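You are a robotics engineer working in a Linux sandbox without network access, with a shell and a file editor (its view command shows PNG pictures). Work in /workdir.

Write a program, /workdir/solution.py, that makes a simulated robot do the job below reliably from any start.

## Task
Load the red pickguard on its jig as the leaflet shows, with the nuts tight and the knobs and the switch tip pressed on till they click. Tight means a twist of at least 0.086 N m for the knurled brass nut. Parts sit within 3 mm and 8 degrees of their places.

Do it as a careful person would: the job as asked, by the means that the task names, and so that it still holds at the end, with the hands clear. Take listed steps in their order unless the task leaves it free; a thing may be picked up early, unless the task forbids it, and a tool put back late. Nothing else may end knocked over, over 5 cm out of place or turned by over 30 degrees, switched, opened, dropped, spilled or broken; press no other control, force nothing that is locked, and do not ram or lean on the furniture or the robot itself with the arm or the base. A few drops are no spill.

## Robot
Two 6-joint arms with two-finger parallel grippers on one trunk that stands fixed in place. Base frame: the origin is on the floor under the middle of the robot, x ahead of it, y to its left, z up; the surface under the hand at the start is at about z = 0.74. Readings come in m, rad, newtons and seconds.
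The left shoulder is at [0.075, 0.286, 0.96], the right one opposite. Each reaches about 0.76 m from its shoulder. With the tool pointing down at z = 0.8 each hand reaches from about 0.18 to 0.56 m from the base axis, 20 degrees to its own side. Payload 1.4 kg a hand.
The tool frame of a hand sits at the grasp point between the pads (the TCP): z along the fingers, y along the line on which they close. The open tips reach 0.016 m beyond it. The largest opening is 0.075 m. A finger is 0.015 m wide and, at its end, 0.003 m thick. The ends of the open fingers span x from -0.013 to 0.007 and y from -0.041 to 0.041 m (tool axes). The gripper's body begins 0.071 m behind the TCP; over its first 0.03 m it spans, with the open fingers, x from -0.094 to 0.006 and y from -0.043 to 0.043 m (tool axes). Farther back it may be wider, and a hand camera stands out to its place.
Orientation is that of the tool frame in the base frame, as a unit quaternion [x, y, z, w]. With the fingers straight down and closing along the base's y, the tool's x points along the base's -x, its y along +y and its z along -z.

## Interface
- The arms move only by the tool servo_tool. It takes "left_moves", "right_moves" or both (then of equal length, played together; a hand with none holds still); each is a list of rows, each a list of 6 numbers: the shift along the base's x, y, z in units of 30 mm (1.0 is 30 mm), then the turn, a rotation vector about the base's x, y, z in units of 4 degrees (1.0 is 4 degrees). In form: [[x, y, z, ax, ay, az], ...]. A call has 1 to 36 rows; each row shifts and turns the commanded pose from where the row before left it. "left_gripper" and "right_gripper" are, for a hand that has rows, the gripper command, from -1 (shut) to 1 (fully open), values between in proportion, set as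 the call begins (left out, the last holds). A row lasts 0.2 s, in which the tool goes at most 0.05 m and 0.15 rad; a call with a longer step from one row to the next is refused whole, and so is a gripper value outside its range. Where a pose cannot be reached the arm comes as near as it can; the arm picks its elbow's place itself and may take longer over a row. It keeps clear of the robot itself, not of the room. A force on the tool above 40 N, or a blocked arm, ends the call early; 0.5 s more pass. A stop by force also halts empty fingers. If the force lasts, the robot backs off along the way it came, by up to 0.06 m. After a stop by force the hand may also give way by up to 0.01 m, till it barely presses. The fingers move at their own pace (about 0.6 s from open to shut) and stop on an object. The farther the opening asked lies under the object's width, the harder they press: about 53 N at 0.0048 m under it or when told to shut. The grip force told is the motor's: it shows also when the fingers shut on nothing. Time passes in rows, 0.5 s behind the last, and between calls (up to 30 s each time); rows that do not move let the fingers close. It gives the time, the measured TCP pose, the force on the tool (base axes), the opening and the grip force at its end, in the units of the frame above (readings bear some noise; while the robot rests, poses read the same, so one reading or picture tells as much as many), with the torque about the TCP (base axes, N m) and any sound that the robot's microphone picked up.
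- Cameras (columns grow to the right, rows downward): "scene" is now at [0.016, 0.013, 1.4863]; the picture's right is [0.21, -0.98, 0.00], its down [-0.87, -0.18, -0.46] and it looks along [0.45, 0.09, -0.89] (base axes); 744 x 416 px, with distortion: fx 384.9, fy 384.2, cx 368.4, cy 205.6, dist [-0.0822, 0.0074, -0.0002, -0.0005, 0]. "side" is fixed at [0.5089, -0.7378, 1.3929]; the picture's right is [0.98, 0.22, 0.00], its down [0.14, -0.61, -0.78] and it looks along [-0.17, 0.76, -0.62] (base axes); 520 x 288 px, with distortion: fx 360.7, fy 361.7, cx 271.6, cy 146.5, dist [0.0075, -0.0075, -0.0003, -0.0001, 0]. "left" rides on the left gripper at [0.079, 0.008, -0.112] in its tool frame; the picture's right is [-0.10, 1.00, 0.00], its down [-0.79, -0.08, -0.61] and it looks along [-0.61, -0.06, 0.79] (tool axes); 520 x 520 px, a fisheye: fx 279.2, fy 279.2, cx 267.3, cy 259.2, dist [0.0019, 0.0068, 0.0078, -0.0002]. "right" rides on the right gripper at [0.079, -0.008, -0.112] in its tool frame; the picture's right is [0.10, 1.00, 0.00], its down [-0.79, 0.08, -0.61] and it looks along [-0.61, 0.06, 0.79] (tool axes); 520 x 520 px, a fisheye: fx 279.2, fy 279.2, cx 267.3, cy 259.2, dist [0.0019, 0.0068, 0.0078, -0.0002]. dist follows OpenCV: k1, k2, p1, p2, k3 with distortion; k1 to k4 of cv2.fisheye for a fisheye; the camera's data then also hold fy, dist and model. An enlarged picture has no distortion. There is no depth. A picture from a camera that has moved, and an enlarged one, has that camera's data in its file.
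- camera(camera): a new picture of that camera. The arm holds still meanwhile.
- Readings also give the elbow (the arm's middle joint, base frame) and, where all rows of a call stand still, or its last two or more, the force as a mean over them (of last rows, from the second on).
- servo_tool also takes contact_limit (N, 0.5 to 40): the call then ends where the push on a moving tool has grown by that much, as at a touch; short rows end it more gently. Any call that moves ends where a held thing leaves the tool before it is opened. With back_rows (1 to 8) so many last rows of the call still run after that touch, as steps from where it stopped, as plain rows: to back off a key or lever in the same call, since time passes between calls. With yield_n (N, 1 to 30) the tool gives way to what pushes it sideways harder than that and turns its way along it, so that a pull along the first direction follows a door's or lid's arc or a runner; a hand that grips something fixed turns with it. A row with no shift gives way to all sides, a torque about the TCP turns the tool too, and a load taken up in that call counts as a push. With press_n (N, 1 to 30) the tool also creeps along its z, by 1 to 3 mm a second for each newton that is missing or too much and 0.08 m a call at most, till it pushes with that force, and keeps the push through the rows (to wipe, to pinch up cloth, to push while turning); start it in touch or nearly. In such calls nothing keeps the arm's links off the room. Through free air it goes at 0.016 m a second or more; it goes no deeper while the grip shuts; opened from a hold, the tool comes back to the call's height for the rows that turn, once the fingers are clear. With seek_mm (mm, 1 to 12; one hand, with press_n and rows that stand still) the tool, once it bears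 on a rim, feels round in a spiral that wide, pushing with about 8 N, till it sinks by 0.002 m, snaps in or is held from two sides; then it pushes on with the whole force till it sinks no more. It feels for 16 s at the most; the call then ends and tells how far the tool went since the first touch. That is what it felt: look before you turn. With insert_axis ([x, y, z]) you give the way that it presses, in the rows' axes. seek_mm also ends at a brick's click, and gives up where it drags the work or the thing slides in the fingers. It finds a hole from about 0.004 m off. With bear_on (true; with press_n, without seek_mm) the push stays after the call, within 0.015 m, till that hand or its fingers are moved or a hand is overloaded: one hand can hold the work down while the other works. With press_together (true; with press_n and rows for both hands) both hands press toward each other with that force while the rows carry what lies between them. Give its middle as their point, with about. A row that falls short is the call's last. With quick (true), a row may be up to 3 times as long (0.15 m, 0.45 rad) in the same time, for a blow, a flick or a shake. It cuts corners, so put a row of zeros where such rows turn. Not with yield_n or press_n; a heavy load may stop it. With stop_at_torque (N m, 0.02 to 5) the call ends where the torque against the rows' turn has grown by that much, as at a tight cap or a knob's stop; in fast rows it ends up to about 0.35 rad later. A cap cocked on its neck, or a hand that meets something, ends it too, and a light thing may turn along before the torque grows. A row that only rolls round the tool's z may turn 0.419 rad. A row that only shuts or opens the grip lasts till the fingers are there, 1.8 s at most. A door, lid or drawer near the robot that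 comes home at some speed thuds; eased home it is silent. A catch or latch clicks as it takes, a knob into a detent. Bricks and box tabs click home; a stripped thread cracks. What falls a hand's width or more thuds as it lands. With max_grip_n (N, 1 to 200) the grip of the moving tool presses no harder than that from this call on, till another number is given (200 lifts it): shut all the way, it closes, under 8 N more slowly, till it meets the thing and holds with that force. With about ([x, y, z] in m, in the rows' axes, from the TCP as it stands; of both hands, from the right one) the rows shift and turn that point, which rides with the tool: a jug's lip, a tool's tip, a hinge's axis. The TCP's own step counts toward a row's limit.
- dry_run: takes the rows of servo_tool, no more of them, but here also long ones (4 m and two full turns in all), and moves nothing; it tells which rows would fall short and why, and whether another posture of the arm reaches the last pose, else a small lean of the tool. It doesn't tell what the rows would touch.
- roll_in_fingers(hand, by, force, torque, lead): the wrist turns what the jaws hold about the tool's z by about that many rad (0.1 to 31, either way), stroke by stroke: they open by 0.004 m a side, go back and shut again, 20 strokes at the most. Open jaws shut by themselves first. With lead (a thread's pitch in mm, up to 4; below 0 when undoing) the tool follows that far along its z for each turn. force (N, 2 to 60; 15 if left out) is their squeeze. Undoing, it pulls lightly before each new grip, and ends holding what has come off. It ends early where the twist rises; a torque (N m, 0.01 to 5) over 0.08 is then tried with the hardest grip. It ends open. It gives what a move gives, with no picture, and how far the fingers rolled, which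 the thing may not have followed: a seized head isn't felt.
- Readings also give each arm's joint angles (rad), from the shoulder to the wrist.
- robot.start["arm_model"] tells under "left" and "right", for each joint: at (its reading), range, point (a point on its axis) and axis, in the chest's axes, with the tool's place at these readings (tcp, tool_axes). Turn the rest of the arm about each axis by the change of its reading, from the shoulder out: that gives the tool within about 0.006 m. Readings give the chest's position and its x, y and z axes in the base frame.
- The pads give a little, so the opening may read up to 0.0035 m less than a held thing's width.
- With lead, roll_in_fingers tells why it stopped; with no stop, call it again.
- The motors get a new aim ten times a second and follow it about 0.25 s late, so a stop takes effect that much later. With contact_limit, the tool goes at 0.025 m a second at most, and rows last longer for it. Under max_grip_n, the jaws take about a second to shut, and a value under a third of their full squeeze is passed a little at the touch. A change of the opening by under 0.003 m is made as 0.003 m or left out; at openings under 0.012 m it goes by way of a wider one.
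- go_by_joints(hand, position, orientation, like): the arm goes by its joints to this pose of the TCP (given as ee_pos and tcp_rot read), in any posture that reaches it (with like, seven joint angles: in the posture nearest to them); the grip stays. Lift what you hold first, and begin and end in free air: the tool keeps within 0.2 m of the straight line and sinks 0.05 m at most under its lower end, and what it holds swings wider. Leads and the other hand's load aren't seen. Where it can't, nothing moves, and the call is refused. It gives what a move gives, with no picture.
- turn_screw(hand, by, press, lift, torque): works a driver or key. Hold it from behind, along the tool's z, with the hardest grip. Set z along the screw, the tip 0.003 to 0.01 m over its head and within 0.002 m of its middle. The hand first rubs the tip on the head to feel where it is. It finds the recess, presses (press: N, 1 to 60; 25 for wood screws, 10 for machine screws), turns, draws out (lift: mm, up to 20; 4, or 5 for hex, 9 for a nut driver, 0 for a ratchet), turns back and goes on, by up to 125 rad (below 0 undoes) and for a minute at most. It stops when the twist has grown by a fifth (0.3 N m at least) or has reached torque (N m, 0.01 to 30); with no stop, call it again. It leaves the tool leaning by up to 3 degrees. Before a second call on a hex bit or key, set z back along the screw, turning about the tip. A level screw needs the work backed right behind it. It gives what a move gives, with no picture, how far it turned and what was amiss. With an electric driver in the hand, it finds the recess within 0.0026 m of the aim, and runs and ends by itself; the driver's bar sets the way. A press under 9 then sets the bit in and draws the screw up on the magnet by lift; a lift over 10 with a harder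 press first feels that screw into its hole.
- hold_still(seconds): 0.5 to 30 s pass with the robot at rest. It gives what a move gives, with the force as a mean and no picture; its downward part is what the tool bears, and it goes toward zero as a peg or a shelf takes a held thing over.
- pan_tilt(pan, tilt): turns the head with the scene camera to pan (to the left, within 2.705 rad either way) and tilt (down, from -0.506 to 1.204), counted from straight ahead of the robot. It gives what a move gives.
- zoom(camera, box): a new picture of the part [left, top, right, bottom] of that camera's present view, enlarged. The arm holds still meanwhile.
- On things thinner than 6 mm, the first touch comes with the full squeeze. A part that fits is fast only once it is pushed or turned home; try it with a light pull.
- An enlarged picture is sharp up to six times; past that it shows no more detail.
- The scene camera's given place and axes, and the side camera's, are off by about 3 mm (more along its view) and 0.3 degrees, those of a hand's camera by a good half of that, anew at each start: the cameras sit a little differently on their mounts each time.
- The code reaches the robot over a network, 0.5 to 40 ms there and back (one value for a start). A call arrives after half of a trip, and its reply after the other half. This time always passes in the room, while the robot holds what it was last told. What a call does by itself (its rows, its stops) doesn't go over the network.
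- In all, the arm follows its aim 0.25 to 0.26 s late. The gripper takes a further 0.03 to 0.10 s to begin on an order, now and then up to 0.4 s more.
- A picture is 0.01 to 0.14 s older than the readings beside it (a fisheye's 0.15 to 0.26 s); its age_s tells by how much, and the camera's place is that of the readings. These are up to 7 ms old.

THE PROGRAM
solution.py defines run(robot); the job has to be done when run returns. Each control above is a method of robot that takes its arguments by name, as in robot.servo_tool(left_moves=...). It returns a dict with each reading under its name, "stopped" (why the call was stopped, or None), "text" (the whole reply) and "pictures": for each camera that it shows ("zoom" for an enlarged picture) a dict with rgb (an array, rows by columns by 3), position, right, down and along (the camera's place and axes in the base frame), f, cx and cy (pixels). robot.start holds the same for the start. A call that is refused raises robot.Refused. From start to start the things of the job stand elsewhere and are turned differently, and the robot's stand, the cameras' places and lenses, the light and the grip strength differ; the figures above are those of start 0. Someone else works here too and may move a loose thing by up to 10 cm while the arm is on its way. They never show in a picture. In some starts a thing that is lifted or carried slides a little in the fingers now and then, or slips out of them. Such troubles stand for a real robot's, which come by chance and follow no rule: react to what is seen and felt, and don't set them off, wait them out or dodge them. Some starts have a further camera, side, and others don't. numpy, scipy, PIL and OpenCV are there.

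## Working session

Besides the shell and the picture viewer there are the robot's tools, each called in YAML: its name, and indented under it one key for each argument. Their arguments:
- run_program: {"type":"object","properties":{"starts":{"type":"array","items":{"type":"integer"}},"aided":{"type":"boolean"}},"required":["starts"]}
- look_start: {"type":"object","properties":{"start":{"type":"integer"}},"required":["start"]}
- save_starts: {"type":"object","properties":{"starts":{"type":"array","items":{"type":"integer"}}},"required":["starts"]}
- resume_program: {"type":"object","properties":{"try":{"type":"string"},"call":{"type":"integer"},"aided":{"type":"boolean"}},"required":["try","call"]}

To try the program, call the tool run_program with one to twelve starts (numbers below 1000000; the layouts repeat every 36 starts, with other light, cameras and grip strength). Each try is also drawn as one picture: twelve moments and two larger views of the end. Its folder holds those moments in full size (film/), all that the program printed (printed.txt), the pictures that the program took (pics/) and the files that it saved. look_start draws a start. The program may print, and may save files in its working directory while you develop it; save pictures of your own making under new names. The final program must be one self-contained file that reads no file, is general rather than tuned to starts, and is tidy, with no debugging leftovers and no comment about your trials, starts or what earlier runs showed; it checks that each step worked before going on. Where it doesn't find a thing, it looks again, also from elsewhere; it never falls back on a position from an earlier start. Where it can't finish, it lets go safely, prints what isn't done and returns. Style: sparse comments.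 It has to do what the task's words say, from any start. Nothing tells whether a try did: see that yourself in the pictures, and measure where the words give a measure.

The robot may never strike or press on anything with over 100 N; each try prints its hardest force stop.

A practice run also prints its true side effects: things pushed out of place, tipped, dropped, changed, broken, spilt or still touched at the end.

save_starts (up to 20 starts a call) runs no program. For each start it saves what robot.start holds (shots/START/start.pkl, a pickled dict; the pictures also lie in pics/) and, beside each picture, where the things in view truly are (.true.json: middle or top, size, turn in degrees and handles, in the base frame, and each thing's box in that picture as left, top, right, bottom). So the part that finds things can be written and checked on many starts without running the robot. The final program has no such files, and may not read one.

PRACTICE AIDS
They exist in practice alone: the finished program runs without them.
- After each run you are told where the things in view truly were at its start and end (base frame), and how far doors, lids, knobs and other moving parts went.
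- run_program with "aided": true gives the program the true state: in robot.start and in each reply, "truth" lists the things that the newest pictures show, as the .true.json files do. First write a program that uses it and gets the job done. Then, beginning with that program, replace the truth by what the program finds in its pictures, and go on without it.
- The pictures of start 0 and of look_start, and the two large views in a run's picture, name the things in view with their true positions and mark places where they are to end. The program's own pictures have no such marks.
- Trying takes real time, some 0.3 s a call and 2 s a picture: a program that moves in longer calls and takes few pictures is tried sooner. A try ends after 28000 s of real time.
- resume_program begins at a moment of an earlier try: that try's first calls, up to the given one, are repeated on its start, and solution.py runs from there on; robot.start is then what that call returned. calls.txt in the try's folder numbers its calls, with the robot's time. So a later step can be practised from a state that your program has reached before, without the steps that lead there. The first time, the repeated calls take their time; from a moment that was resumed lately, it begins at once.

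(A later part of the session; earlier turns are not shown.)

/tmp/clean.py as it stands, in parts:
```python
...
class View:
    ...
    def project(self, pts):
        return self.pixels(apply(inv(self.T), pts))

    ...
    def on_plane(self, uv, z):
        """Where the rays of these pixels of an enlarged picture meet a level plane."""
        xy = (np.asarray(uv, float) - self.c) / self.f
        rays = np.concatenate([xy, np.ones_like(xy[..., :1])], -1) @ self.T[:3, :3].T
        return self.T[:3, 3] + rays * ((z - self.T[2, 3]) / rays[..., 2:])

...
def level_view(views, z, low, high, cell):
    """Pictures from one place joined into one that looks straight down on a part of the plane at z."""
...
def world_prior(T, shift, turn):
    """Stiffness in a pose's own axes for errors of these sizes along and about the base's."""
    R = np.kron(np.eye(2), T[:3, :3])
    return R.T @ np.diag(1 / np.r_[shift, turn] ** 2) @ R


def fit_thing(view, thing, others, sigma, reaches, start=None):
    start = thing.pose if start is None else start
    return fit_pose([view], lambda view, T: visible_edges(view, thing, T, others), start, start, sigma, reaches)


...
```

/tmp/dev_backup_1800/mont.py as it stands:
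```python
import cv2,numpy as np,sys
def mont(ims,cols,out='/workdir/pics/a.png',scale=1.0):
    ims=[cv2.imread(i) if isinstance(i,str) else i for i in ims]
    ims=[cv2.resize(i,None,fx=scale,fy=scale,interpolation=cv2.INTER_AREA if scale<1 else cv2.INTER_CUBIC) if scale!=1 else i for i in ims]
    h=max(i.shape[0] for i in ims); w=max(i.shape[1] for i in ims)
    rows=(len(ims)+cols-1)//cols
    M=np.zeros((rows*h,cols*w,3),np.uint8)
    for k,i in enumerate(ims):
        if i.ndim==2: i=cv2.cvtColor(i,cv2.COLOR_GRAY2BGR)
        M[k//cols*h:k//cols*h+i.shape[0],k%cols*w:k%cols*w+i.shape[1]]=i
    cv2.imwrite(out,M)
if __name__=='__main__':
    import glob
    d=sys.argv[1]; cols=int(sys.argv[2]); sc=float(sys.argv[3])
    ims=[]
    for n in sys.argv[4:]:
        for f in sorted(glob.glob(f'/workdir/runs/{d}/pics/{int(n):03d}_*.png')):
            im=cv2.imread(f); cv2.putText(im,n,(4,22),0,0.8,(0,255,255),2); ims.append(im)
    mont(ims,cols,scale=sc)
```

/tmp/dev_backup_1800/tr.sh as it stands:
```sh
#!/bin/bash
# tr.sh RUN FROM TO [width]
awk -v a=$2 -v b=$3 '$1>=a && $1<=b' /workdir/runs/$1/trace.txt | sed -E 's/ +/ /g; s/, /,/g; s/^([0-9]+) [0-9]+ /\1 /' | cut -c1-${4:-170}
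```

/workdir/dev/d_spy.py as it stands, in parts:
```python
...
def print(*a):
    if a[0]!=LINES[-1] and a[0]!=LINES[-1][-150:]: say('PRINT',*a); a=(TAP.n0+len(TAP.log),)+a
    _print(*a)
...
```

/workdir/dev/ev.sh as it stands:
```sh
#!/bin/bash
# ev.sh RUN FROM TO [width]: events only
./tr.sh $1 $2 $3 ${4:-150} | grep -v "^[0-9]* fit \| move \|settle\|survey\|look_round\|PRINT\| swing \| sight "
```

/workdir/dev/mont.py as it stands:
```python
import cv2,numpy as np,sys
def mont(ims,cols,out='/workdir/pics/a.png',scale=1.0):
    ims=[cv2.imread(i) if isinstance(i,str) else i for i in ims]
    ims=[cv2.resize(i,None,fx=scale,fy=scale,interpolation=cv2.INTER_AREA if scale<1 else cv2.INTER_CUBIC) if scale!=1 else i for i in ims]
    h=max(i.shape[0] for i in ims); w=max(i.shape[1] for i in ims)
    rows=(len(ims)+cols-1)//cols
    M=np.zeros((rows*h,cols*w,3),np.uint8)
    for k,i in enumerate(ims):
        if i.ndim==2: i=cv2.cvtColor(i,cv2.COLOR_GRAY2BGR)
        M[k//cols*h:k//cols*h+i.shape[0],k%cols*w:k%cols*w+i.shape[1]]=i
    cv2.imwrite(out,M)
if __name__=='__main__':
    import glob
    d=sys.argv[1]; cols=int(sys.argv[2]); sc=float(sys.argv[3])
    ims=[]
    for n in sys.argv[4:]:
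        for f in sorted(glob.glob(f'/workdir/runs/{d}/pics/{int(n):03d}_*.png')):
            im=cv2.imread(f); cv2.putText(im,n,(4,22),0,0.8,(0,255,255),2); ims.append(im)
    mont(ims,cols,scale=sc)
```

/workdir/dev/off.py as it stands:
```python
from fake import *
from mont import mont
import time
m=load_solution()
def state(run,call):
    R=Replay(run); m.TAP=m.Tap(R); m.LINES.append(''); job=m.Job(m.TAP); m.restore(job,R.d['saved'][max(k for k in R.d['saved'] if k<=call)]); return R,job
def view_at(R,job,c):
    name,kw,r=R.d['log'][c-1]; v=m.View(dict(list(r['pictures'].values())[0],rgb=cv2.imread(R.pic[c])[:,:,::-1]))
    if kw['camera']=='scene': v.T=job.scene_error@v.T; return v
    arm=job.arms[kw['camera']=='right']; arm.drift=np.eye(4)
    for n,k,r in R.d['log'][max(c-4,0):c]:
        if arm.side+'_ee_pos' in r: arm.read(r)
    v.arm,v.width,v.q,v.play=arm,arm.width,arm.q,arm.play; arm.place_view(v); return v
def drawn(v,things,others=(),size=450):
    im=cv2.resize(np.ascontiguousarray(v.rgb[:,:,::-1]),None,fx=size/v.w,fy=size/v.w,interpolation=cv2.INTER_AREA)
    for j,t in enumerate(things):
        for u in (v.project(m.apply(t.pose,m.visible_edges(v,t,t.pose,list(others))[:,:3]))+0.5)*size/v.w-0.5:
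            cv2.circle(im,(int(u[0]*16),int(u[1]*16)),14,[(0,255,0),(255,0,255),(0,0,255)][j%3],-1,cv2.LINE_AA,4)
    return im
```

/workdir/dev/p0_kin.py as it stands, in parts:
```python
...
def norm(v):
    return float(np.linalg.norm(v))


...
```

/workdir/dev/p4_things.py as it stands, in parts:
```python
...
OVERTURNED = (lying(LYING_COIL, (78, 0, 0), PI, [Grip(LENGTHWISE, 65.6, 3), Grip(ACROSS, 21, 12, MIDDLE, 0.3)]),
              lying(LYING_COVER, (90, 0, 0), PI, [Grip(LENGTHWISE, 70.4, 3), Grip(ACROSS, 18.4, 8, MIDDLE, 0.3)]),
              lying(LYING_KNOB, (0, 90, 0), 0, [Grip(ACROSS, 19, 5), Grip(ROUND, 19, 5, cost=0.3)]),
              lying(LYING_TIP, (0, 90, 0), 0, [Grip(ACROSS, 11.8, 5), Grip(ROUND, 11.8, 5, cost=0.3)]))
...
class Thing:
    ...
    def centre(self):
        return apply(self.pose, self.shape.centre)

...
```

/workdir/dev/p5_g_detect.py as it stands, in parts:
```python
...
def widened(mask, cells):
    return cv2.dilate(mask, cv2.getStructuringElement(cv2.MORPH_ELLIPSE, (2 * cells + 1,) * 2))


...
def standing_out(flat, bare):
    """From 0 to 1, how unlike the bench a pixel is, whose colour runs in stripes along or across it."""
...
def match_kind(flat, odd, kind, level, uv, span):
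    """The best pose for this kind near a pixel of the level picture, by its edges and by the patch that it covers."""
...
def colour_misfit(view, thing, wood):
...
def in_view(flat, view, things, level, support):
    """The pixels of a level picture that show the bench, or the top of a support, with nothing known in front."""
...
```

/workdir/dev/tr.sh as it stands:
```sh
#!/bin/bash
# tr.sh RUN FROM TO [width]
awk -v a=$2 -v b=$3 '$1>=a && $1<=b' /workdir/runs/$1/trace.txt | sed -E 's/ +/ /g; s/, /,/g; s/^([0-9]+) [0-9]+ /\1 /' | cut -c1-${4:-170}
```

```bash
cd /workdir/dev && cat p4_things.py
```

```text
TABLE, JIG_TOP = 0.74, 0.77
POLES = (np.arange(6) - 2.5) * 10.4
COIL_SPOTS = [(82, 34, 90), (22, 34, 90), (-38, 34, 80)]
POT_SPOTS = [(-38, -39, -90), (-83, -49, -90), (-118, -75, -90)]
SWITCH_SPOT = (14, -58, 40)
PEGS = [(116, 78), (120, -46), (-30, -84), (-70, 88)]
GUARD_FACE = np.array([
    [136.8, 87.7], [80.5, 99.3], [-85.7, 99.3], [-85.7, 75.8], [-64, 75.8], [-64, -7.2], [-108.8, -7.2],
    [-138.2, -38.6], [-138.2, -100.5], [24.5, -100.5], [74.6, -62.4], [136.8, -62.4], [136.8, -30.2],
    [119.4, 4.8], [107.1, 4.8], [107.1, 63.9], [136.8, 63.9]])


def jig_shape():
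    marks = [mark(box(296, 220), 0, 1, 6.0), mark(rectangle(-127, -113, 11.3, 86.6), 0, 0, 5.0)]
    marks += [mark(placed(tapered(42.5, 11, 27.1, 4.3), *spot), 0, -1, 3.0) for spot in COIL_SPOTS]
    for spot in POT_SPOTS:
        marks += [mark(placed(ring(12.9, 12)[2:11], *spot), 0, -1, 3.0, closed=False),
                  mark(placed(rectangle(10, 19, -9.5, 9.5), *spot), 0, -1, 3.0, closed=False)]
    marks += [mark(placed(box(40.9, 13), *SWITCH_SPOT), 0, -1, 3.0)] + [mark(ring(7, 16, peg), 5) for peg in PEGS]
    return Shape([], marks, bulk=[prism(box(296, 220), -30, 0)] + [prism(ring(7, 12, peg), 0, 5) for peg in PEGS])


def guard_shape():
    marks = [mark(GUARD_FACE, 2.3, -1, 4.0), mark(placed(box(30, 4.4), *SWITCH_SPOT), 2.3)]
    marks += [mark(placed(stadium(71.8, 19.6, 6), *spot), 2.3, 0, 3.0) for spot in COIL_SPOTS]
    marks += [mark(ring(5.1, 12, spot[:2]), 2.3) for spot in POT_SPOTS]
    pieces = [[0, 1, 2, 3, 16], [4, 5, 14, 15], [5, 6, 7, 8, 9, 10], [5, 10, 11, 12, 13]]
    return Shape([], marks, bulk=[prism(GUARD_FACE[piece], 0, 2.3) for piece in pieces])


def leaflet_shape():
    face = np.array([[0, -211, 0], [153, -211, 261], [153, 211, 261], [0, 211, 0]], float)
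    normal = unit(np.array([-261, 0, 153.0]))
    rim = [row for a, b in zip(face, np.roll(face, -1, 0)) for row in line_samples(a, b, 8.0, 1, normal, normal, 1)]
    depths = (0, 4, 10, 18, 28, 40, 60, 90, 120, 153)
    slices = [[[x, y, z] for x in pair for y in (-211, 211) for z in (-1, x * 261 / 153)] for pair in zip(depths, depths[1:])]
    return Shape([], [np.array(rim)], bulk=slices + [prism(rectangle(153, 200, -211, 211), 0, 261)])


def lying(kind, tilt, period, grips):
    R = rot(np.radians(tilt))
    corners = kind.shape.corners @ R.T
    rest = pose(-np.r_[(corners.min(0) + corners.max(0))[:2] / 2, corners[:, 2].min()], R)
    return Kind("lying " + kind.name, kind.shape.moved(rest), period, kind.colour, grips, kind, rest)


def hollow(outline):
    return mark(outline, 0, -1, face=(0, 0, -1))


def along(*places):
    return [(x, 0) for x in places]


def across(*places):
    return [(0, y) for y in places]


# A grip: directions of closing in degrees, width, height of the fingertips, and places on the part, in mm.
# From a cost of 1 on it only serves to fetch a part that can't be taken otherwise.
Grip = namedtuple("Grip", "directions width tips places cost", defaults=(along(0), 0.0))
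# A kind's colour is in tones against the jig's wood.
# A part that lies is a kind of its own, which a quarter turn makes the upright one.
Kind = namedtuple("Kind", "name shape period colour grips upright rest", defaults=(None, (), None, None))
ROUND, ACROSS, LENGTHWISE = tuple(range(0, 360, 15)), (90, 270), (0, 180)
FINE, ASKEW = tuple(range(0, 360, 5)), (60, 75, 105, 120, 240, 255, 285, 300)
MIDDLE, ENDS = along(0, -10, 10), along(0, -10, 10, -18, 18, -25, 25)

JIG = Kind("jig", jig_shape(), 2 * PI)
LEAFLET = Kind("leaflet", leaflet_shape(), 2 * PI)
STAND = Kind("stand", Shape([prism(box(196, 118), -22, -0.5)], step=50), 2 * PI)
BAR = Kind("bar", Shape([prism(box(152, 28), 0, 14)], creases=False, step=4.0), PI)
SLAB = Shape([prism(rectangle(-200, 163, -435, 435), 798, 863)], step=500)
HORN = [(-75, 87.5)]
GUARD = Kind("pickguard", guard_shape(), 2 * PI, None, [Grip((88, 268), 25, -3, HORN), Grip((88, 268), 25, 0.3, HORN, 1.0)])
COIL = Kind("coil", Shape(
    [prism(tapered(42, 10.5, 27, 4.2), 0, 2.5), prism(stadium(64.8, 13.2), 2.5, 16.6), prism(stadium(65.3, 13.6), 16.6, 18)],
    [mark(ring(2.65, 10, (x, 0)), 18.7, 1) for x in POLES], creases=False),
    PI, (-1.1, -0.16, 0.07), [Grip(ACROSS, 14, 11.5, MIDDLE), Grip(LENGTHWISE, 65.6, 11.5, cost=0.3),
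                              Grip(ACROSS, 14, 13.5, ENDS, 1.0), Grip(LENGTHWISE, 65.6, 13.5, cost=1.2),
                              Grip(ASKEW, 21, 13, ENDS, 2.0)])
COVER = Kind("cover", Shape(
    [loft((stadium(70.7, 18.6), 0), (stadium(70.7, 18.6), 17), (stadium(68.7, 16.6), 18.05))],
    [mark(ring(2.57, 10, (x, 0)), 18.05, -1) for x in POLES] + [hollow(stadium(66.4, 14.3))]),
    PI, (-0.02, -0.16, 0.02), [Grip(ACROSS, 18.4, 8, MIDDLE), Grip(LENGTHWISE, 70.4, 8, cost=0.7),
                               Grip(ACROSS, 18.4, 12.5, ENDS, 1.0), Grip(LENGTHWISE, 70.4, 12.5, cost=1.5),
                               Grip(ASKEW, 26, 12, ENDS, 2.0)])
POT = Kind("pot", Shape(
    [lathe((11.8, 0), (11.8, 10.6)), lathe((11.7, 10.6), (11.7, 13.5)), prism(rectangle(6, 18.2, -9.1, 9.1), 8.3, 10.6),
     lathe((4.7, 13.5), (4.7, 21.6), n=16), lathe((2.9, 21.6), (2.9, 34.9), (2.2, 36), n=12)]),
    2 * PI, (-0.5, -0.14, 0.06), [Grip(ROUND[12:], 9.5, 15.3), Grip(ROUND[:12], 9.5, 15.3, cost=0.5), Grip(FINE, 5.8, 25, cost=1.2)])
SWITCH = Kind("switch", Shape(
    [prism(box(39.7, 11.9), 4, 19.5), prism(box(39.7, 11.9), 19.5, 28.9), prism(box(49.9, 12), 28.9, 29.7),
     prism(box(6.7, 2), 29.7, 36.8), lathe((1.4, 36.8), (1.4, 45.1), (0.5, 45.7), n=10)], bulk=[prism(box(38, 10), 0, 4)]),
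    PI, (-0.5, -0.29, 0.01), [Grip(ACROSS, 12, 24, MIDDLE), Grip(LENGTHWISE, 50, 25, cost=0.5),
                             Grip(ASKEW, 19, 24, along(0, -14, 14), 2.0)])
NUT = Kind("nut", Shape([lathe((7.5, 0), (7.5, 4.4), (7.0, 5))], [mark(ring(4.9, 16), 5), mark(ring(7.0, 28), 5)]),
           0, (-0.58, -0.17, 0.03), [Grip(ROUND, 15, 0.6), Grip(FINE, 15, 1.6, cost=1.2)])
KNOB = Kind("knob", Shape([lathe((9.5, 0), (9.5, 15.5), (8.25, 17.3), (4, 18.7))],
                          [mark(ring(9.5, 28), 15.5), mark(ring(8.25, 28), 17.3), hollow(ring(3.2, 14))]),
            0, (-0.23, -0.36, 0.05), [Grip(ROUND, 19, 4), Grip(FINE, 19, 11, cost=1.2)])
TIP = Kind("switch tip", Shape([lathe((5.3, 0), (5.9, 0.7), (5.9, 13.9), (4.8, 15.7), (2.3, 16.9), n=20)],
                                 [hollow(ring(1.7, 10)), hollow(ring(2.5, 10))], step=1.5, creases=False),
           0, (0.06, -0.16, 0.02), [Grip(ROUND, 11.8, 3)])
LEVER = Kind("lever", Shape([], [mark(ring(1.4, 24), 45, 1, 0.4), mark(box(7, 2.3), 36.9, 1, 1.0)], bulk=[lathe((1.4, 37), (1.4, 44.9), n=10)]), PI)
LYING_TIP = lying(TIP, (0, 90, 0), 2 * PI, [Grip(ACROSS, 11.8, 1, along(0, 2, 4, 6)), Grip(LENGTHWISE, 16.9, 1, cost=1.0),
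                                              Grip(ROUND, 18.5, 1, cost=2.0)])
LYING_COIL = lying(COIL, (102, 0, 0), 2 * PI, [Grip(LENGTHWISE, 65.6, 3, across(-2, -4)), Grip(ACROSS, 19, 6, MIDDLE, 0.3)])
LYING_COVER = lying(COVER, (90, 0, 0), 2 * PI, [Grip(LENGTHWISE, 70.4, 3, across(0, -3)), Grip(ACROSS, 18, 8, MIDDLE, 0.3)])
LYING_KNOB = lying(KNOB, (0, 90, 0), 2 * PI, [Grip(ACROSS, 19, 3, along(0, 2, 4)), Grip(LENGTHWISE, 18.7, 4, cost=1.0)])
NUT_ON_EDGE = lying(NUT, (0, 90, 0), PI, [Grip(ACROSS, 15, 0.6, along(0, 4.4, 5))])
NUT_UPSIDE_DOWN = lying(NUT_ON_EDGE, (0, 90, 0), 0, [Grip(ACROSS, 15, 0.6, along(0, 1)), Grip(ROUND, 15, 0.6, cost=0.3)])._replace(shape=NUT.shape)
PARTS = (COIL, COVER, SWITCH, POT, KNOB, NUT, LYING_TIP, TIP)
FALLEN = (LYING_COIL, LYING_COVER, LYING_KNOB, NUT_ON_EDGE,
          lying(SWITCH, (90, 0, 0), 2 * PI, [Grip(LENGTHWISE, 39.7, 1, across(10, 13))]),
          lying(POT, (88.9, 14.1, 0), 2 * PI, [Grip((9, 189), 9.5, 8, [(-1.7, -1.2)])]),
          lying(POT, (-88.9, 14.1, 0), 2 * PI, [Grip((171, 351), 9.5, 8, [(-1.7, 1.2)])])._replace(name="pot on its other side"))
OVERTURNED = (lying(LYING_COIL, (78, 0, 0), PI, [Grip(LENGTHWISE, 65.6, 3), Grip(ACROSS, 21, 12, MIDDLE, 0.3)]),
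              lying(LYING_COVER, (90, 0, 0), PI, [Grip(LENGTHWISE, 70.4, 3), Grip(ACROSS, 18.4, 8, MIDDLE, 0.3)]),
              lying(LYING_KNOB, (0, 90, 0), 0, [Grip(ACROSS, 19, 5), Grip(ROUND, 19, 5, cost=0.3)]),
              lying(LYING_TIP, (0, 90, 0), 0, [Grip(ACROSS, 11.8, 5), Grip(ROUND, 11.8, 5, cost=0.3)]))
SHINY = (POT.name, SWITCH.name, NUT.name, KNOB.name)
TOPS = {"jig": 0.0, "pickguard": 0.0023, "bar": 0.014}


def part_name(kind):
    return part_name(kind.upright) if kind.upright else kind.name


class Thing:
    def __init__(self, kind, T):
        self.name, self.seat, self.unsure = part_name(kind), None, bool(kind.upright)
        self.become(kind, T)

    def become(self, kind, T):
        self.kind, self.shape, self.pose = kind, kind.shape, T

    def centre(self):
        return apply(self.pose, self.shape.centre)

    def near(self, things, distance):
        return any(norm(thing.centre() - self.centre()) < distance for thing in things)

    def is_propped(self):
        return self.kind.rest is not None and not self.kind.upright


def propped(kind, T):
    """A part that leans on something in a pose of its own. Any narrow place that is no wedge will do to fetch it from there."""
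    tilted, grips = lying(kind, np.degrees(rotvec(T[:3, :3])), 2 * PI, []), []
    pts, top = tilted.shape.edges[:, :3] / MM, 2 * tilted.shape.centre[2] / MM
    for tips in np.linspace(0.6, max(top - 6, 0.6), 7):
        options = []
        for direction, offset in product(ROUND, (0, -5, 5)):
            turn = rot_z(np.radians(direction))
            ahead, aside, height = (pts @ turn).T
            band, upper = (ahead[(height > tips + rise) & (np.abs(aside - offset) < 7)] for rise in (0, 3))
            if len(upper) > 3 and 8 < np.ptp(band) < 71:
                cost = 2 + 0.015 * (np.ptp(band) + abs(tips - 0.3 * top) + 2 * abs(offset)) + 0.3 * (np.ptp(band) - np.ptp(upper))
                options.append(Grip([direction], np.ptp(band), tips, [turn[:2, :2] @ [(band.min() + band.max()) / 2, offset]], cost))
        grips += sorted(options, key=lambda grip: grip.cost)[:14]
    return Thing(tilted._replace(name=kind.name, grips=grips, upright=None), T @ inv(tilted.rest))


FINGER_SIDE = np.array([[7, 16], [-3, 16], [-55, -36], [-94, -48], [-94, -71], [7, -71]], float)


def finger_thickness(x, z):
    return np.interp(16 - z, [0, 25, 60, 87], [3, 8, 27, 27])


def finger_solid():
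    inner = [[x, 0, z] for x, z in FINGER_SIDE[[0, 1, 2, 5]]] + [[-55, 0, -71]]
    return Solid(inner + [[7, 3, 16], [-3, 3, 16], [7, 30, -45], [-55, 22, -45], [7, 30, -71]])


FINGER = finger_solid()
PALM = Solid(prism(rectangle(-96, 8, -65, 65), -220, -64))


def hand_hides(eye, pts, opening):
    """Which points, in the tool's axes, lie behind the fingers or the palm."""
    hidden = PALM.hides(eye, pts, 0.002)
    for flip in ([1, 1, 1], [1, -1, 1]):
        shift = [0, opening / 2, 0]
        hidden |= FINGER.hides(eye * flip - shift, pts * flip - shift, 0.0012)
    return hidden


def hand_points():
    """Points on the hand in mm, and for each how far it moves with the opening."""
    rim = np.vstack([np.linspace(a, b, n, endpoint=False) for a, b, n in zip(
        FINGER_SIDE, np.roll(FINGER_SIDE, -1, 0), (3, 9, 4, 2, 4, 1))] + [[[7, z] for z in (-45, -30, -15, -5, 3, 9, 13)]])
    fingers = [[x, s * y, z, s / 2] for x, z in rim for s in (1, -1) for y in (0, finger_thickness(x, z))]
    body = [[x, y, z, 0] for x in (-94, -60, -27, 6) for y in np.array([-43, -15, 15, 43]) * (1.3 if x > -90 else 1)
            for z in (-71, -101)]
    body += [[x, y, z, 0] for z, r in ((-125, 32), (-165, 42), (-205, 45)) for x, y in ring(r, 8, (-44, 0))]
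    body += [[x, y, z, 0] for x in (64, 94) for y in (-22, 0, 22) for z in (-103, -133)] + [[35, 0, -115, 0]]
    return np.array(fingers + body, float)


def finger_edges():
    """The outline of the two dark fingertips when they are fully open."""
    lines = np.array([[-23, 0.33, -4, -4, -0.16, 15], [-2, 0.23, 16, 5, 0.23, 16], [6.1, 0.2, 16, 6.1, 2.2, 16], [6, 3.2, 13, 6, 6.75, -7]])
    return np.array([row for side in (1, -1) for a, b in (lines.reshape(-1, 2, 3) + [0, 37.45, 0]) * [1, side, 1]
                     for row in line_samples(a, b, 1.0, side, (0, 0, 1), (0, 0, 1), 1)])


HAND, FINGER_EDGES = hand_points(), finger_edges()
FINGERTIP = np.array([0.002, 0.0, 0.016])
```

```bash
cd /workdir/dev && cat > t87.py <<'E'
from off import *
import numpy as np
R,job=state('044_start20',486)
for c in range(505,517):
    n,k,r=R.d['log'][c-1]; print(c,n,{a:b for a,b in k.items() if a in('camera',)})
views=[view_at(R,job,c) for c in range(508,517) if R.d['log'][c-1][0]=='zoom']
print(len(views))
flat=m.level_view(views,m.TABLE,job.low-0.03,job.high+0.05,0.001)
print(job.low,job.high)
job.loose=[t for t in job.loose if t.name!='cover']
odd=m.standing_out(flat,m.in_view(flat,views[0],[job.jig,*job.fixtures.values()],m.TABLE,None))
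u=flat.project(np.array([0.298,-0.230,0.745])).astype(int); print(u)
a=flat.rgb[max(u[1]-90,0):u[1]+90,max(u[0]-90,0):u[0]+90,::-1]; b=(odd[max(u[1]-90,0):u[1]+90,max(u[0]-90,0):u[0]+90]*255).astype(np.uint8)
cv2.imwrite('/workdir/pics/a.png',cv2.resize(np.hstack([a,cv2.cvtColor(b,cv2.COLOR_GRAY2BGR)]),None,fx=3,fy=3,interpolation=cv2.INTER_CUBIC))
E
python t87.py; grep -i cover /workdir/runs/044_start20/printed.txt | tail -3 | cut -c1-200
```

```text
505 servo_tool {}
506 servo_tool {}
507 servo_tool {}
508 servo_tool {}
509 camera {'camera': 'scene'}
510 zoom {'camera': 'scene'}
511 zoom {'camera': 'scene'}
512 zoom {'camera': 'scene'}
513 zoom {'camera': 'scene'}
514 zoom {'camera': 'scene'}
515 zoom {'camera': 'scene'}
516 zoom {'camera': 'scene'}
7
[ 0.2 -0.3] [0.8 0.5]
[820 566]
620 Trouble: the cover is not where it was
620 Stopped: the cover is not where it was
622 Not done: cover, pot, pot, pot, switch, pickguard, nut, nut, nut, knob, knob, knob, switch tip
```

View /workdir/pics/a.png

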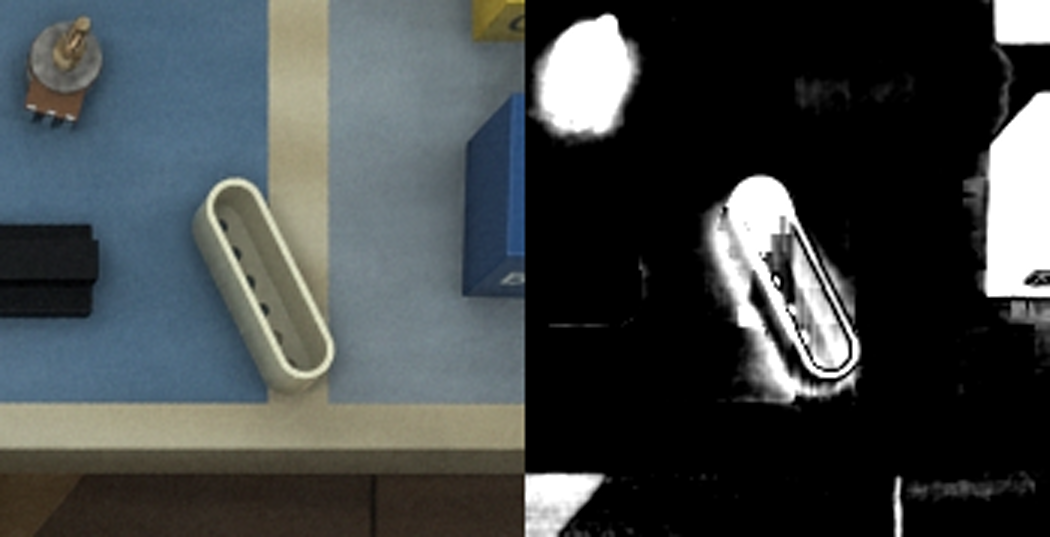

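```bash
cd /workdir/dev && cat > t88.py <<'E'
from off import *
import numpy as np
R,job=state('044_start20',486)
views=[view_at(R,job,c) for c in range(510,517)]
job.loose=[t for t in job.loose if t.name!='cover']
things=job.things()
flat=m.level_view(views,m.TABLE,job.low-0.03,job.high+0.03,0.001)
odd=m.standing_out(flat,m.in_view(flat,views[0],things,m.TABLE,None)).astype(np.float32)
solid = cv2.morphologyEx((odd > 0.5).astype(np.uint8), cv2.MORPH_OPEN, np.ones((3, 3), np.uint8))
patches = [tuple(patch) for patch in cv2.connectedComponentsWithStats(m.widened(solid, 2))[2][1:]]
for x,y,w,h,area in patches:
    uv=np.array([x+w//2,y+h//2]); point=flat.on_plane(uv,m.TABLE)
    if np.linalg.norm(point[:2]-[0.298,-0.23])>0.05: continue
    print(point,w,h,area)
    for kind in (m.COVER,m.LYING_COVER,m.OVERTURNED[1]):
        score,T=m.match_kind(flat,odd,kind,m.TABLE,uv,int(np.clip(max(w, h) / 2 - 500 * kind.shape.radius, 8, 60)))
        if T is None: print(kind.name,'none'); continue
        thing=m.Thing(kind,T)
        view = max(views, key=lambda view: np.minimum(view.project(point), [view.w, view.h] - view.project(point)).min())
        fit = m.fit_thing(view, thing, things, m.world_prior(T, [0.002, 0.002, 0.0001], [0.001, 0.001, 0.08]), (4, 3, 2.5))
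        thing.pose=fit.pose
        print(kind.name,round(score,2),round(fit.support,2),round(m.colour_misfit(flat,thing,job.wood),1),thing.centre())
E
python t88.py
```

```text
[ 0.3 -0.2  0.7] 54 78 2335
cover 1.24 0.47 2.9 [ 0.3 -0.2  0.7]
lying cover 1.37 0.43 3.0 [ 0.3 -0.2  0.7]
lying lying cover 1.69 0.77 3.0 [ 0.3 -0.2  0.7]
```

```bash
cd /workdir/runs && ls | awk -F_ '{print $1}' | sort -u | tail -8 | tr '\n' ' '; echo; for d in 04[0-4]_*; do awk -v d=$d '/ at_rest /{r=$0} / any_way /{r=$0} / inspect /{n=split(r,a," "); if (a[n]<0.62) print d, r}' $d/trace.txt; done | sed -E 's/ +/ /g; s/, /,/g' | cut -c1-120 | head -70; for d in 04[0-4]_*; do awk '/ at_rest /{r=$0} / any_way /{r=$0} / inspect /{n=split(r,a," "); print int(a[n]*20)/20}' $d/trace.txt; done | sort | uniq -c | tr '\n' ';'
```

```text
037 038 039 040 041 042 043 044 
041_start109 1125 1592 any_way (0) nut [442.0,-68.9,743.0] tilt 0 sup 0.56
041_start122 502 716 at_rest (0) pot [403.7,-36.1,787.2] tilt 0 sup 0.50
041_start122 592 844 any_way (0) lying switch [389.2,65.2,775.9] tilt 0 sup 0.42
041_start122 598 875 any_way (0) switch [381.0,67.5,791.3] tilt 0 sup 0.41
041_start122 618 932 any_way (0) PROPPED switch [391.3,73.7,773.2] tilt 1 sup 0.48
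041_start122 624 962 any_way (0) switch [390.8,75.4,793.7] tilt 0 sup 0.44
041_start122 741 1294 any_way (0) PROPPED switch [384.6,9.9,787.7] tilt 43 sup 0.47
041_start122 747 1331 any_way (0) PROPPED switch [384.4,9.5,788.4] tilt 42 sup 0.50
041_start122 774 1401 any_way (0) PROPPED switch [343.8,-189.2,746.5] tilt 94 sup 0.49
041_start122 809 1470 any_way (0) lying switch [344.3,-184.8,741.2] tilt 0 sup 0.51
041_start122 823 1527 any_way (0) lying switch [350.8,-181.0,744.4] tilt 0 sup 0.55
041_start122 837 1579 any_way (0) switch [368.8,-175.3,755.7] tilt 0 sup 0.57
041_start122 865 1643 any_way (0) switch [368.7,-176.2,736.5] tilt 0 sup 0.55
041_start122 871 1672 any_way (0) PROPPED switch [369.3,-180.2,745.9] tilt 86 sup 0.45
041_start125 1323 1968 at_rest (0) nut [523.4,-100.8,742.8] tilt 0 sup 0.55
041_start125 1718 2502 at_rest (0) lying switch tip [305.7,179.0,746.1] tilt 0 sup 0.59
041_start144 836 1223 any_way (0) lying nut [255.1,-24.3,770.6] tilt 0 sup 0.42
041_start144 842 1247 any_way (0) nut [188.3,-33.7,742.3] tilt 0 sup 0.42
041_start144 867 1326 any_way (0) PROPPED nut [230.8,-3.9,776.6] tilt 84 sup 0.41
041_start144 873 1346 any_way (0) lying nut [224.9,5.7,775.4] tilt 0 sup 0.47
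041_start144 900 1428 any_way (0) PROPPED nut [230.8,-4.7,780.5] tilt 84 sup 0.47
041_start144 906 1453 any_way (0) lying nut [241.1,-18.4,784.8] tilt 0 sup 0.40
041_start144 936 1534 any_way (0) nut [188.5,-33.4,739.2] tilt 0 sup 0.43
041_start144 956 1630 any_way (0) nut [189.3,-32.5,742.7] tilt 0 sup 0.58
041_start144 980 1705 any_way (0) lying nut [225.8,-5.8,782.7] tilt 0 sup 0.37
041_start144 986 1731 any_way (0) PROPPED nut [231.2,-0.8,774.6] tilt 92 sup 0.46
041_start146 1416 2012 any_way (0) lying knob [392.3,23.1,741.3] tilt 0 sup 0.44
041_start146 1422 2035 any_way (0) knob [452.3,-87.1,749.7] tilt 0 sup 0.55
041_start146 1446 2093 any_way (0) lying lying knob [450.1,-86.0,746.6] tilt 0 sup 0.38
041_start146 1452 2114 any_way (0) lying knob [392.1,24.4,746.3] tilt 0 sup 0.40
041_start146 1496 2205 any_way (0) knob [279.8,337.2,750.6] tilt 0 sup 0.43
041_start146 1524 2252 any_way (0) knob [279.0,335.6,751.0] tilt 0 sup 0.39
041_start146 1551 2298 any_way (0) lying knob [279.7,336.7,749.6] tilt 0 sup 0.42
041_start146 1597 2400 any_way (0) knob [451.9,-87.7,749.6] tilt 0 sup 0.54
041_start146 1660 2478 any_way (0) knob [282.9,332.6,749.6] tilt 0 sup 0.42
041_start146 1734 2581 any_way (0) lying knob [262.8,149.8,749.7] tilt 0 sup 0.60
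041_start146 1758 2633 any_way (0) knob [281.1,335.9,749.8] tilt 0 sup 0.61
041_start146 1808 2698 at_rest (0) lying switch tip [297.7,262.5,746.0] tilt 0 sup 0.58
041_start147 332 546 any_way (0) lying cover [415.8,126.9,762.0] tilt 0 sup 0.45
041_start147 612 1022 any_way (0) lying switch [504.4,-32.6,771.2] tilt 0 sup 0.55
041_start147 618 1056 any_way (0) lying switch [503.9,-33.4,767.4] tilt 0 sup 0.59
041_start147 633 1119 any_way (0) PROPPED switch [503.0,-28.5,773.3] tilt 84 sup 0.47
041_start147 698 1205 any_way (0) PROPPED switch [382.1,-187.4,747.3] tilt 89 sup 0.46
041_start147 730 1266 any_way (0) lying switch [385.4,-193.5,741.1] tilt 0 sup 0.44
041_start147 744 1319 any_way (0) lying switch [396.9,-185.9,746.9] tilt 0 sup 0.53
041_start147 779 1387 any_way (0) lying switch [399.5,-186.4,746.4] tilt 0 sup 0.51
041_start147 785 1412 any_way (0) lying switch [399.4,-185.8,746.5] tilt 0 sup 0.52
041_start147 805 1466 any_way (0) PROPPED switch [381.0,-114.3,744.9] tilt 89 sup 0.49
041_start147 811 1496 any_way (0) PROPPED switch [381.0,-114.6,744.9] tilt 87 sup 0.49
041_start147 848 1572 any_way (0) PROPPED switch [379.4,-114.7,745.3] tilt 88 sup 0.49
041_start149 1449 1990 any_way (0) knob [365.9,12.9,750.6] tilt 0 sup 0.56
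041_start150 522 769 any_way (0) PROPPED switch [254.8,37.3,746.6] tilt 88 sup 0.50
041_start150 528 800 any_way (0) PROPPED switch [255.2,36.4,745.2] tilt 88 sup 0.50
041_start150 561 882 any_way (0) PROPPED switch [329.7,-258.5,747.1] tilt 84 sup 0.45
041_start150 588 941 any_way (0) PROPPED switch [336.3,-113.0,747.1] tilt 89 sup 0.46
041_start150 622 1022 any_way (0) switch [328.6,-112.3,759.1] tilt 0 sup 0.43
041_start150 651 1082 any_way (0) lying switch [331.2,-113.8,746.1] tilt 0 sup 0.50
041_start150 657 1109 any_way (0) lying switch [331.5,-114.1,745.4] tilt 0 sup 0.51
041_start150 725 1219 any_way (0) lying switch [330.6,-110.7,745.6] tilt 0 sup 0.51
041_start150 731 1246 any_way (0) lying switch [331.1,-110.9,745.8] tilt 0 sup 0.51
041_start150 770 1330 any_way (0) lying switch [330.7,-110.1,745.5] tilt 0 sup 0.50
041_start150 816 1445 any_way (0) PROPPED switch [490.5,-101.6,746.1] tilt 87 sup 0.47
041_start150 822 1482 any_way (0) switch [489.3,-103.9,764.9] tilt 0 sup 0.45
041_start151 348 503 any_way (0) PROPPED pot [337.0,-66.4,782.2] tilt 12 sup 0.49
041_start151 1202 1717 any_way (0) knob [362.6,-382.9,750.4] tilt 0 sup 0.57
041_start151 1250 1777 at_rest (0) lying knob [391.0,-304.3,749.4] tilt 0 sup 0.48
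041_start151 1274 1822 at_rest (0) knob [313.1,-360.4,749.7] tilt 0 sup 0.61
041_start151 1361 1923 at_rest (0) lying switch tip [289.6,241.0,745.8] tilt 0 sup 0.53
041_start152 1195 1654 any_way (0) PROPPED nut [382.5,-122.9,743.9] tilt 8 sup 0.48
041_start152 1221 1706 any_way (0) nut [370.1,-269.7,743.5] tilt 0 sup 0.58
      6 0.35;     30 0.4;     26 0.45;     32 0.5;     45 0.55;     16 0.6;     39 0.65;     31 0.7;     32 0.75;     18 0.8;     13 0.85;      3 0.9;
```

```bash
cd /workdir/runs && for d in 04[2-4]_*; do awk -v d=$d '/ at_rest /{r=$0} / any_way /{r=$0} / inspect /{n=split(r,a," "); if (a[n]<0.58) print d, r}' $d/trace.txt; done | sed -E 's/ +/ /g; s/, /,/g; s/start//; s/ \(0\)//' | cut -c1-120 | head -60
```

```text
042_180 843 1181 at_rest nut [223.9,-313.2,742.4] tilt 0 sup 0.56
042_180 1093 1548 at_rest nut [174.9,-149.9,742.5] tilt 0 sup 0.56
042_180 1106 1603 at_rest nut [173.1,-152.7,742.6] tilt 0 sup 0.53
042_180 1118 1656 at_rest nut [171.4,-154.8,742.3] tilt 0 sup 0.54
042_180 1130 1709 at_rest nut [171.1,-155.1,742.7] tilt 0 sup 0.54
042_180 1142 1761 at_rest nut [169.3,-158.1,742.5] tilt 0 sup 0.47
042_180 1155 1817 at_rest nut [169.0,-157.9,742.6] tilt 0 sup 0.45
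042_180 1191 1912 any_way nut [168.6,-157.3,742.7] tilt 0 sup 0.56
042_180 1210 1974 any_way lying nut [173.7,-161.6,747.5] tilt 0 sup 0.43
042_180 1226 2042 any_way lying nut [166.0,-144.2,747.5] tilt 0 sup 0.42
042_180 1245 2104 any_way PROPPED nut [169.7,-151.3,742.8] tilt 88 sup 0.37
042_183 1375 1906 at_rest lying switch tip [334.1,184.2,746.0] tilt 0 sup 0.55
042_186 1363 1920 at_rest lying switch tip [264.3,80.0,746.3] tilt 0 sup 0.51
042_197 1216 1830 at_rest nut [519.9,-103.2,742.0] tilt 0 sup 0.56
042_197 1278 1908 any_way PROPPED nut [520.2,-103.7,745.1] tilt 3 sup 0.51
042_197 1305 1964 any_way nut [430.1,6.0,742.0] tilt 0 sup 0.56
042_197 1646 2424 at_rest lying switch tip [308.2,179.4,745.7] tilt 0 sup 0.56
043_108 106 207 at_rest nut [278.8,-115.1,742.8] tilt 0 sup 0.56
043_144 104 207 at_rest nut [277.2,-117.2,742.6] tilt 0 sup 0.56
043_180 104 207 at_rest nut [289.1,-114.3,742.7] tilt 0 sup 0.57
043_36 115 211 at_rest nut [283.7,-119.5,742.7] tilt 0 sup 0.55
043_72 131 307 at_rest nut [276.1,-114.8,742.7] tilt 0 sup 0.57
043_72 225 490 at_rest nut [403.9,-192.4,742.1] tilt 0 sup 0.53
044_18 1041 1526 any_way lying nut [271.8,-145.4,747.5] tilt 0 sup 0.50
044_18 1047 1546 any_way PROPPED nut [272.2,-148.0,751.9] tilt 90 sup 0.55
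044_18 1062 1601 any_way PROPPED nut [279.8,-149.4,751.1] tilt 87 sup 0.51
044_18 1092 1646 any_way PROPPED nut [310.6,-217.4,750.6] tilt 91 sup 0.52
044_18 1121 1708 any_way PROPPED nut [310.4,-217.7,749.4] tilt 90 sup 0.49
044_18 1148 1757 any_way lying nut [337.8,-146.9,747.4] tilt 0 sup 0.55
044_18 1191 1843 any_way nut [403.3,-107.5,742.7] tilt 0 sup 0.54
044_19 239 413 at_rest coil [520.8,-33.6,749.2] tilt 0 sup 0.40
044_19 255 468 at_rest lying coil [513.2,-31.6,750.5] tilt 0 sup 0.41
044_19 1534 2107 at_rest nut [650.2,-178.7,742.7] tilt 0 sup 0.48
044_19 1564 2159 any_way nut [665.9,-177.7,743.1] tilt 0 sup 0.53
044_20 522 870 any_way lying cover [478.8,-237.2,749.8] tilt 0 sup 0.39
044_20 545 950 any_way lying cover [498.5,-240.4,749.4] tilt 0 sup 0.41
044_20 568 1025 any_way PROPPED cover [506.4,-240.5,757.7] tilt 93 sup 0.41
044_20 591 1104 any_way PROPPED cover [501.6,-240.8,749.5] tilt 84 sup 0.44
044_20 614 1192 any_way lying cover [499.6,-240.6,749.5] tilt 0 sup 0.38
044_21 1300 1818 any_way PROPPED switch tip [364.3,220.9,748.4] tilt 90 sup 0.52
044_216 660 932 at_rest nut [273.1,-113.1,742.8] tilt 0 sup 0.55
044_216 1063 1553 at_rest nut [160.8,-133.8,742.5] tilt 0 sup 0.57
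044_216 1130 1804 any_way lying nut [256.6,-21.6,777.5] tilt 0 sup 0.44
044_216 1155 1884 any_way PROPPED nut [258.8,-20.9,766.4] tilt 84 sup 0.49
044_216 1170 1940 any_way PROPPED nut [262.1,-20.6,765.8] tilt 85 sup 0.54
044_216 1185 1996 any_way PROPPED nut [252.9,-21.2,764.7] tilt 84 sup 0.55
044_216 1200 2053 any_way lying nut [273.1,-15.6,785.2] tilt 0 sup 0.43
044_216 1225 2100 any_way lying nut [226.4,196.5,747.5] tilt 0 sup 0.50
044_218 537 810 any_way lying pot [625.6,-86.3,751.5] tilt 0 sup 0.43
044_218 543 831 any_way lying pot [625.8,-86.6,751.6] tilt 0 sup 0.44
044_218 603 981 any_way lying pot [627.6,-85.4,751.6] tilt 0 sup 0.43
044_218 609 1002 any_way lying pot [627.7,-86.0,751.4] tilt 0 sup 0.44
044_218 674 1134 any_way lying pot [643.0,-81.4,751.3] tilt 0 sup 0.44
044_218 680 1158 any_way lying pot [643.2,-81.7,751.4] tilt 0 sup 0.45
044_22 1313 1828 at_rest lying switch tip [263.6,-29.9,746.2] tilt 0 sup 0.54
044_23 1007 1337 any_way PROPPED nut [443.7,-164.7,743.7] tilt 3 sup 0.55
044_23 1031 1382 any_way PROPPED nut [405.0,-319.5,746.4] tilt 8 sup 0.44
044_23 1063 1437 any_way nut [405.8,-318.1,743.0] tilt 0 sup 0.57
044_23 1604 2162 at_rest knob [408.3,-318.8,750.2] tilt 0 sup 0.50
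044_25 996 1428 any_way PROPPED nut [283.2,-235.0,748.0] tilt 39 sup 0.55
```

```bash
cd /workdir/dev && ./ev.sh 044_start218 505 660 150 | grep -v "see_held\|find_guard" | head -70
```

```text
505 descend (1) f 1.5 above 0.8 z -8.2 F [-0.3,0.4,4.0] 
509 grip (1) 19.2
511 check_seated (1) SEATED pot [-0.4,-0.0,-0.0] [0.0,0.0,-0.2]
511 STEP 9 pot
511 PICK pot right [660.6,-82.6,740.0] w 9.5 lean 42 final
514 grip (1) 19.2
517 FAILED Failed('the pot is not where it was') 
534 at_rest (0) lying pot [625.6,-86.3,751.5] tilt 0 sup 0.41
537 at_rest (0) lying pot [625.6,-86.3,751.5] tilt 0 sup 0.40
537 any_way (0) lying pot [625.6,-86.3,751.5] tilt 0 sup 0.43
537 inspect (7) lying pot [625.6,-86.3,739.7] -102
537 STEP 9 pot
540 at_rest (0) lying pot [625.8,-86.6,751.6] tilt 0 sup 0.41
543 at_rest (0) lying pot [626.1,-86.7,751.6] tilt 0 sup 0.39
543 any_way (0) lying pot [625.8,-86.6,751.6] tilt 0 sup 0.44
543 inspect (6) lying pot [625.8,-86.6,739.8] -101
543 PICK lying pot right [625.8,-86.6,739.8] w 9.5 lean 42 final
545 grip (1) 19.6
551 FAILED Failed('the right arm was stopped') 
554 grip (1) 30.6
567 STEP 9 pot
571 at_rest (0) lying pot [628.7,-87.8,751.5] tilt 0 sup 0.41
574 at_rest (0) lying pot [628.7,-87.8,751.5] tilt 0 sup 0.41
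574 any_way (0) lying pot [628.7,-87.8,751.5] tilt 0 sup 0.33
574 FAILED Failed('the pot is not where it was') 
591 at_rest (0) lying pot [628.8,-88.3,751.8] tilt 0 sup 0.40
594 at_rest (0) lying pot [628.8,-88.3,751.8] tilt 0 sup 0.40
594 any_way (0) lying pot [628.8,-88.3,751.8] tilt 0 sup 0.33
600 at_rest (0) lying pot [627.6,-85.4,751.6] tilt 0 sup 0.42
603 at_rest (0) lying pot [627.6,-85.4,751.6] tilt 0 sup 0.41
603 any_way (0) lying pot [627.6,-85.4,751.6] tilt 0 sup 0.43
603 inspect (6) lying pot [627.7,-85.4,739.8] -101
603 STEP 9 pot
606 at_rest (0) lying pot [627.7,-86.0,751.4] tilt 0 sup 0.41
609 at_rest (0) lying pot [627.7,-86.0,751.4] tilt 0 sup 0.41
609 any_way (0) lying pot [627.7,-86.0,751.4] tilt 0 sup 0.44
609 inspect (6) lying pot [627.7,-86.0,739.6] -101
609 PICK lying pot right [627.7,-86.0,739.6] w 9.5 lean 42 final
611 grip (1) 18.8
631 FAILED Failed('the right arm was stopped') 
634 grip (1) 29.8
647 STEP 9 pot
651 at_rest (0) lying pot [643.8,-83.3,751.4] tilt 0 sup 0.44
654 at_rest (0) lying pot [643.8,-83.3,751.4] tilt 0 sup 0.43
654 any_way (0) lying pot [643.8,-83.3,751.4] tilt 0 sup 0.34
654 FAILED Failed('the pot is not where it was') 
```

```bash
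cd /workdir/dev && ./tr.sh 044_start218 511 556 200 | grep -v "fit match" | cut -c1-200; ./tr.sh 044_start218 609 634 200 | grep -v "fit match"| cut -c1-200;  ./ev.sh 044_start218 655 790 150 | grep -v "see_held\|find_guard" | head -50
```

```text
511 fit fit_mounted sup 0.67 n 175 [-0.1,-0.4,0.2] [-0.0,-0.0,-0.1]
511 sight (1) 
511 fit check_seated sup 0.62 n 149 [-0.5,0.0,0.1] [0.1,0.2,-0.1]
511 fit refit sup 0.62 n 149 [-0.4,-0.0,-0.0] [0.0,0.0,-0.2]
511 check_seated (1) SEATED pot [-0.4,-0.0,-0.0] [0.0,0.0,-0.2]
511 STEP 9 pot
511 PICK pot right [660.6,-82.6,740.0] w 9.5 lean 42 final
514 grip (1) 19.2
517 FAILED Failed('the pot is not where it was') 
517 PRINT Trouble: the pot is not where it was
530 fit find_large sup 0.72 n 489 [0.6,2.2,-0.7] [-0.2,0.1,0.2]
530 find_guard (0) [([462.8,427.0,760.8],[-0.1,0.1,5.3])]
530 fit find_large sup 0.78 n 89 [-1.6,-1.2,0.2] [0.0,-0.0,-0.6]
530 fit find_large sup 0.51 n 96 [-0.0,-1.9,-0.0] [-0.0,-0.0,0.6]
530 survey (12) jig [473.9,185.7,770.0] pickgua(463,427,761|5) switch(317,485,740|95) knob(426,-143,740|-0) knob(452,-77,740|-0) knob(353,-97,740|0) nut(382,6,740|0) nut(426,29,740|-0) nut(290,190,740
534 at_rest (0) lying pot [625.6,-86.3,751.5] tilt 0 sup 0.41
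537 at_rest (0) lying pot [625.6,-86.3,751.5] tilt 0 sup 0.40
537 any_way (0) lying pot [625.6,-86.3,751.5] tilt 0 sup 0.43
537 inspect (7) lying pot [625.6,-86.3,739.7] -102
537 look_round (7) pickgua(463,427,761|5) switch(317,485,740|95) knob(426,-143,740|-0) knob(452,-77,740|-0) knob(353,-97,740|0) nut(382,6,740|0) nut(426,29,740|-0) nut(290,190,740|0) lying s(299,271,7
537 STEP 9 pot
540 at_rest (0) lying pot [625.8,-86.6,751.6] tilt 0 sup 0.41
543 at_rest (0) lying pot [626.1,-86.7,751.6] tilt 0 sup 0.39
543 any_way (0) lying pot [625.8,-86.6,751.6] tilt 0 sup 0.44
543 inspect (6) lying pot [625.8,-86.6,739.8] -101
543 PICK lying pot right [625.8,-86.6,739.8] w 9.5 lean 42 final
545 grip (1) 19.6
548 move (1) [0.3,-0.6,1.9] [-0.0,-0.3,-0.1]
550 settle (2) err 1.1 at [0.6,0.8,-0.2] [0.5,-0.6,0.2]
551 FAILED Failed('the right arm was stopped') 
551 PRINT Trouble: the right arm was stopped
554 grip (1) 30.6
555 move (1) [-1.9,-0.6,-3.3] [-0.2,0.3,0.0]
609 at_rest (0) lying pot [627.7,-86.0,751.4] tilt 0 sup 0.41
609 any_way (0) lying pot [627.7,-86.0,751.4] tilt 0 sup 0.44
609 inspect (6) lying pot [627.7,-86.0,739.6] -101
609 PICK lying pot right [627.7,-86.0,739.6] w 9.5 lean 42 final
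611 grip (1) 18.8
614 move (1) [-1.2,-0.5,0.3] [-0.2,0.0,-0.0]
614 settle (0) err 1.3 at [-1.2,-0.5,0.3] [-0.2,0.0,-0.0]
615 move (1) [4.4,2.7,7.8] [0.5,-1.0,0.1]
621 settle (6) err 2.5 at [2.2,1.1,4.9] [-0.0,-0.2,0.0]
622 move (1) [-0.5,0.5,-0.7] [0.0,0.4,-0.2]
622 settle (0) err 0.7 at [-0.5,0.5,-0.7] [0.0,0.4,-0.2]
630 settle (6) err 1.0 at [-0.9,-0.5,-1.2] [-0.6,-2.0,-0.2]
631 FAILED Failed('the right arm was stopped') 
631 PRINT Trouble: the right arm was stopped
634 grip (1) 29.8
671 at_rest (0) lying pot [643.0,-81.4,751.4] tilt 0 sup 0.41
674 at_rest (0) lying pot [643.0,-81.4,751.3] tilt 0 sup 0.42
674 any_way (0) lying pot [643.0,-81.4,751.3] tilt 0 sup 0.44
674 inspect (7) lying pot [643.0,-81.4,739.5] -108
674 STEP 9 pot
677 at_rest (0) lying pot [643.2,-81.7,751.4] tilt 0 sup 0.42
680 at_rest (0) lying pot [643.2,-81.7,751.4] tilt 0 sup 0.42
680 any_way (0) lying pot [643.2,-81.7,751.4] tilt 0 sup 0.45
680 inspect (6) lying pot [643.2,-81.7,739.6] -108
680 PICK lying pot right [643.2,-81.7,739.6] w 9.5 lean 42 final
682 grip (1) 19.6
691 grip (1) 8.0
692 grip (1) 8.0
700 grip (1) 19.2
704 at_rest (0) pot [482.9,-13.0,756.1] tilt 0 sup 0.65
707 at_rest (0) pot [483.0,-13.0,756.4] tilt 0 sup 0.65
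707 any_way (0) pot [482.9,-13.0,756.1] tilt 0 sup 0.62
707 inspect (6) pot [486.2,-13.0,738.1] 179
707 carry_over (13) CARRIED
707 PICK pot left [486.2,-13.0,738.1] w 9.5 lean 22 final
711 grip (1) 19.2
719 grip (1) 8.0
720 grip (1) 8.0
739 touch (6) True [-0.9,0.6,-0.5] [0.6,0.3,-0.1]
743 gauge [0.3,0.0,-0.4]
755 feel True -0.0,-0.2,0.3 -0.7,0.3,-2.7 [0.5,0.4,0.1]
756 descend (1) f 1.5 above 4.9 z -4.1 F [-1.2,1.4,6.2] 
768 grip (1) 19.2
770 check_seated (1) SEATED pot [0.2,-0.1,0.0] [0.0,0.0,0.3]
770 STEP 10 switch
770 PICK switch left [316.6,485.3,740.0] w 12.0 lean -0 final
778 grip (1) 11.4
779 grip (1) 11.0
```

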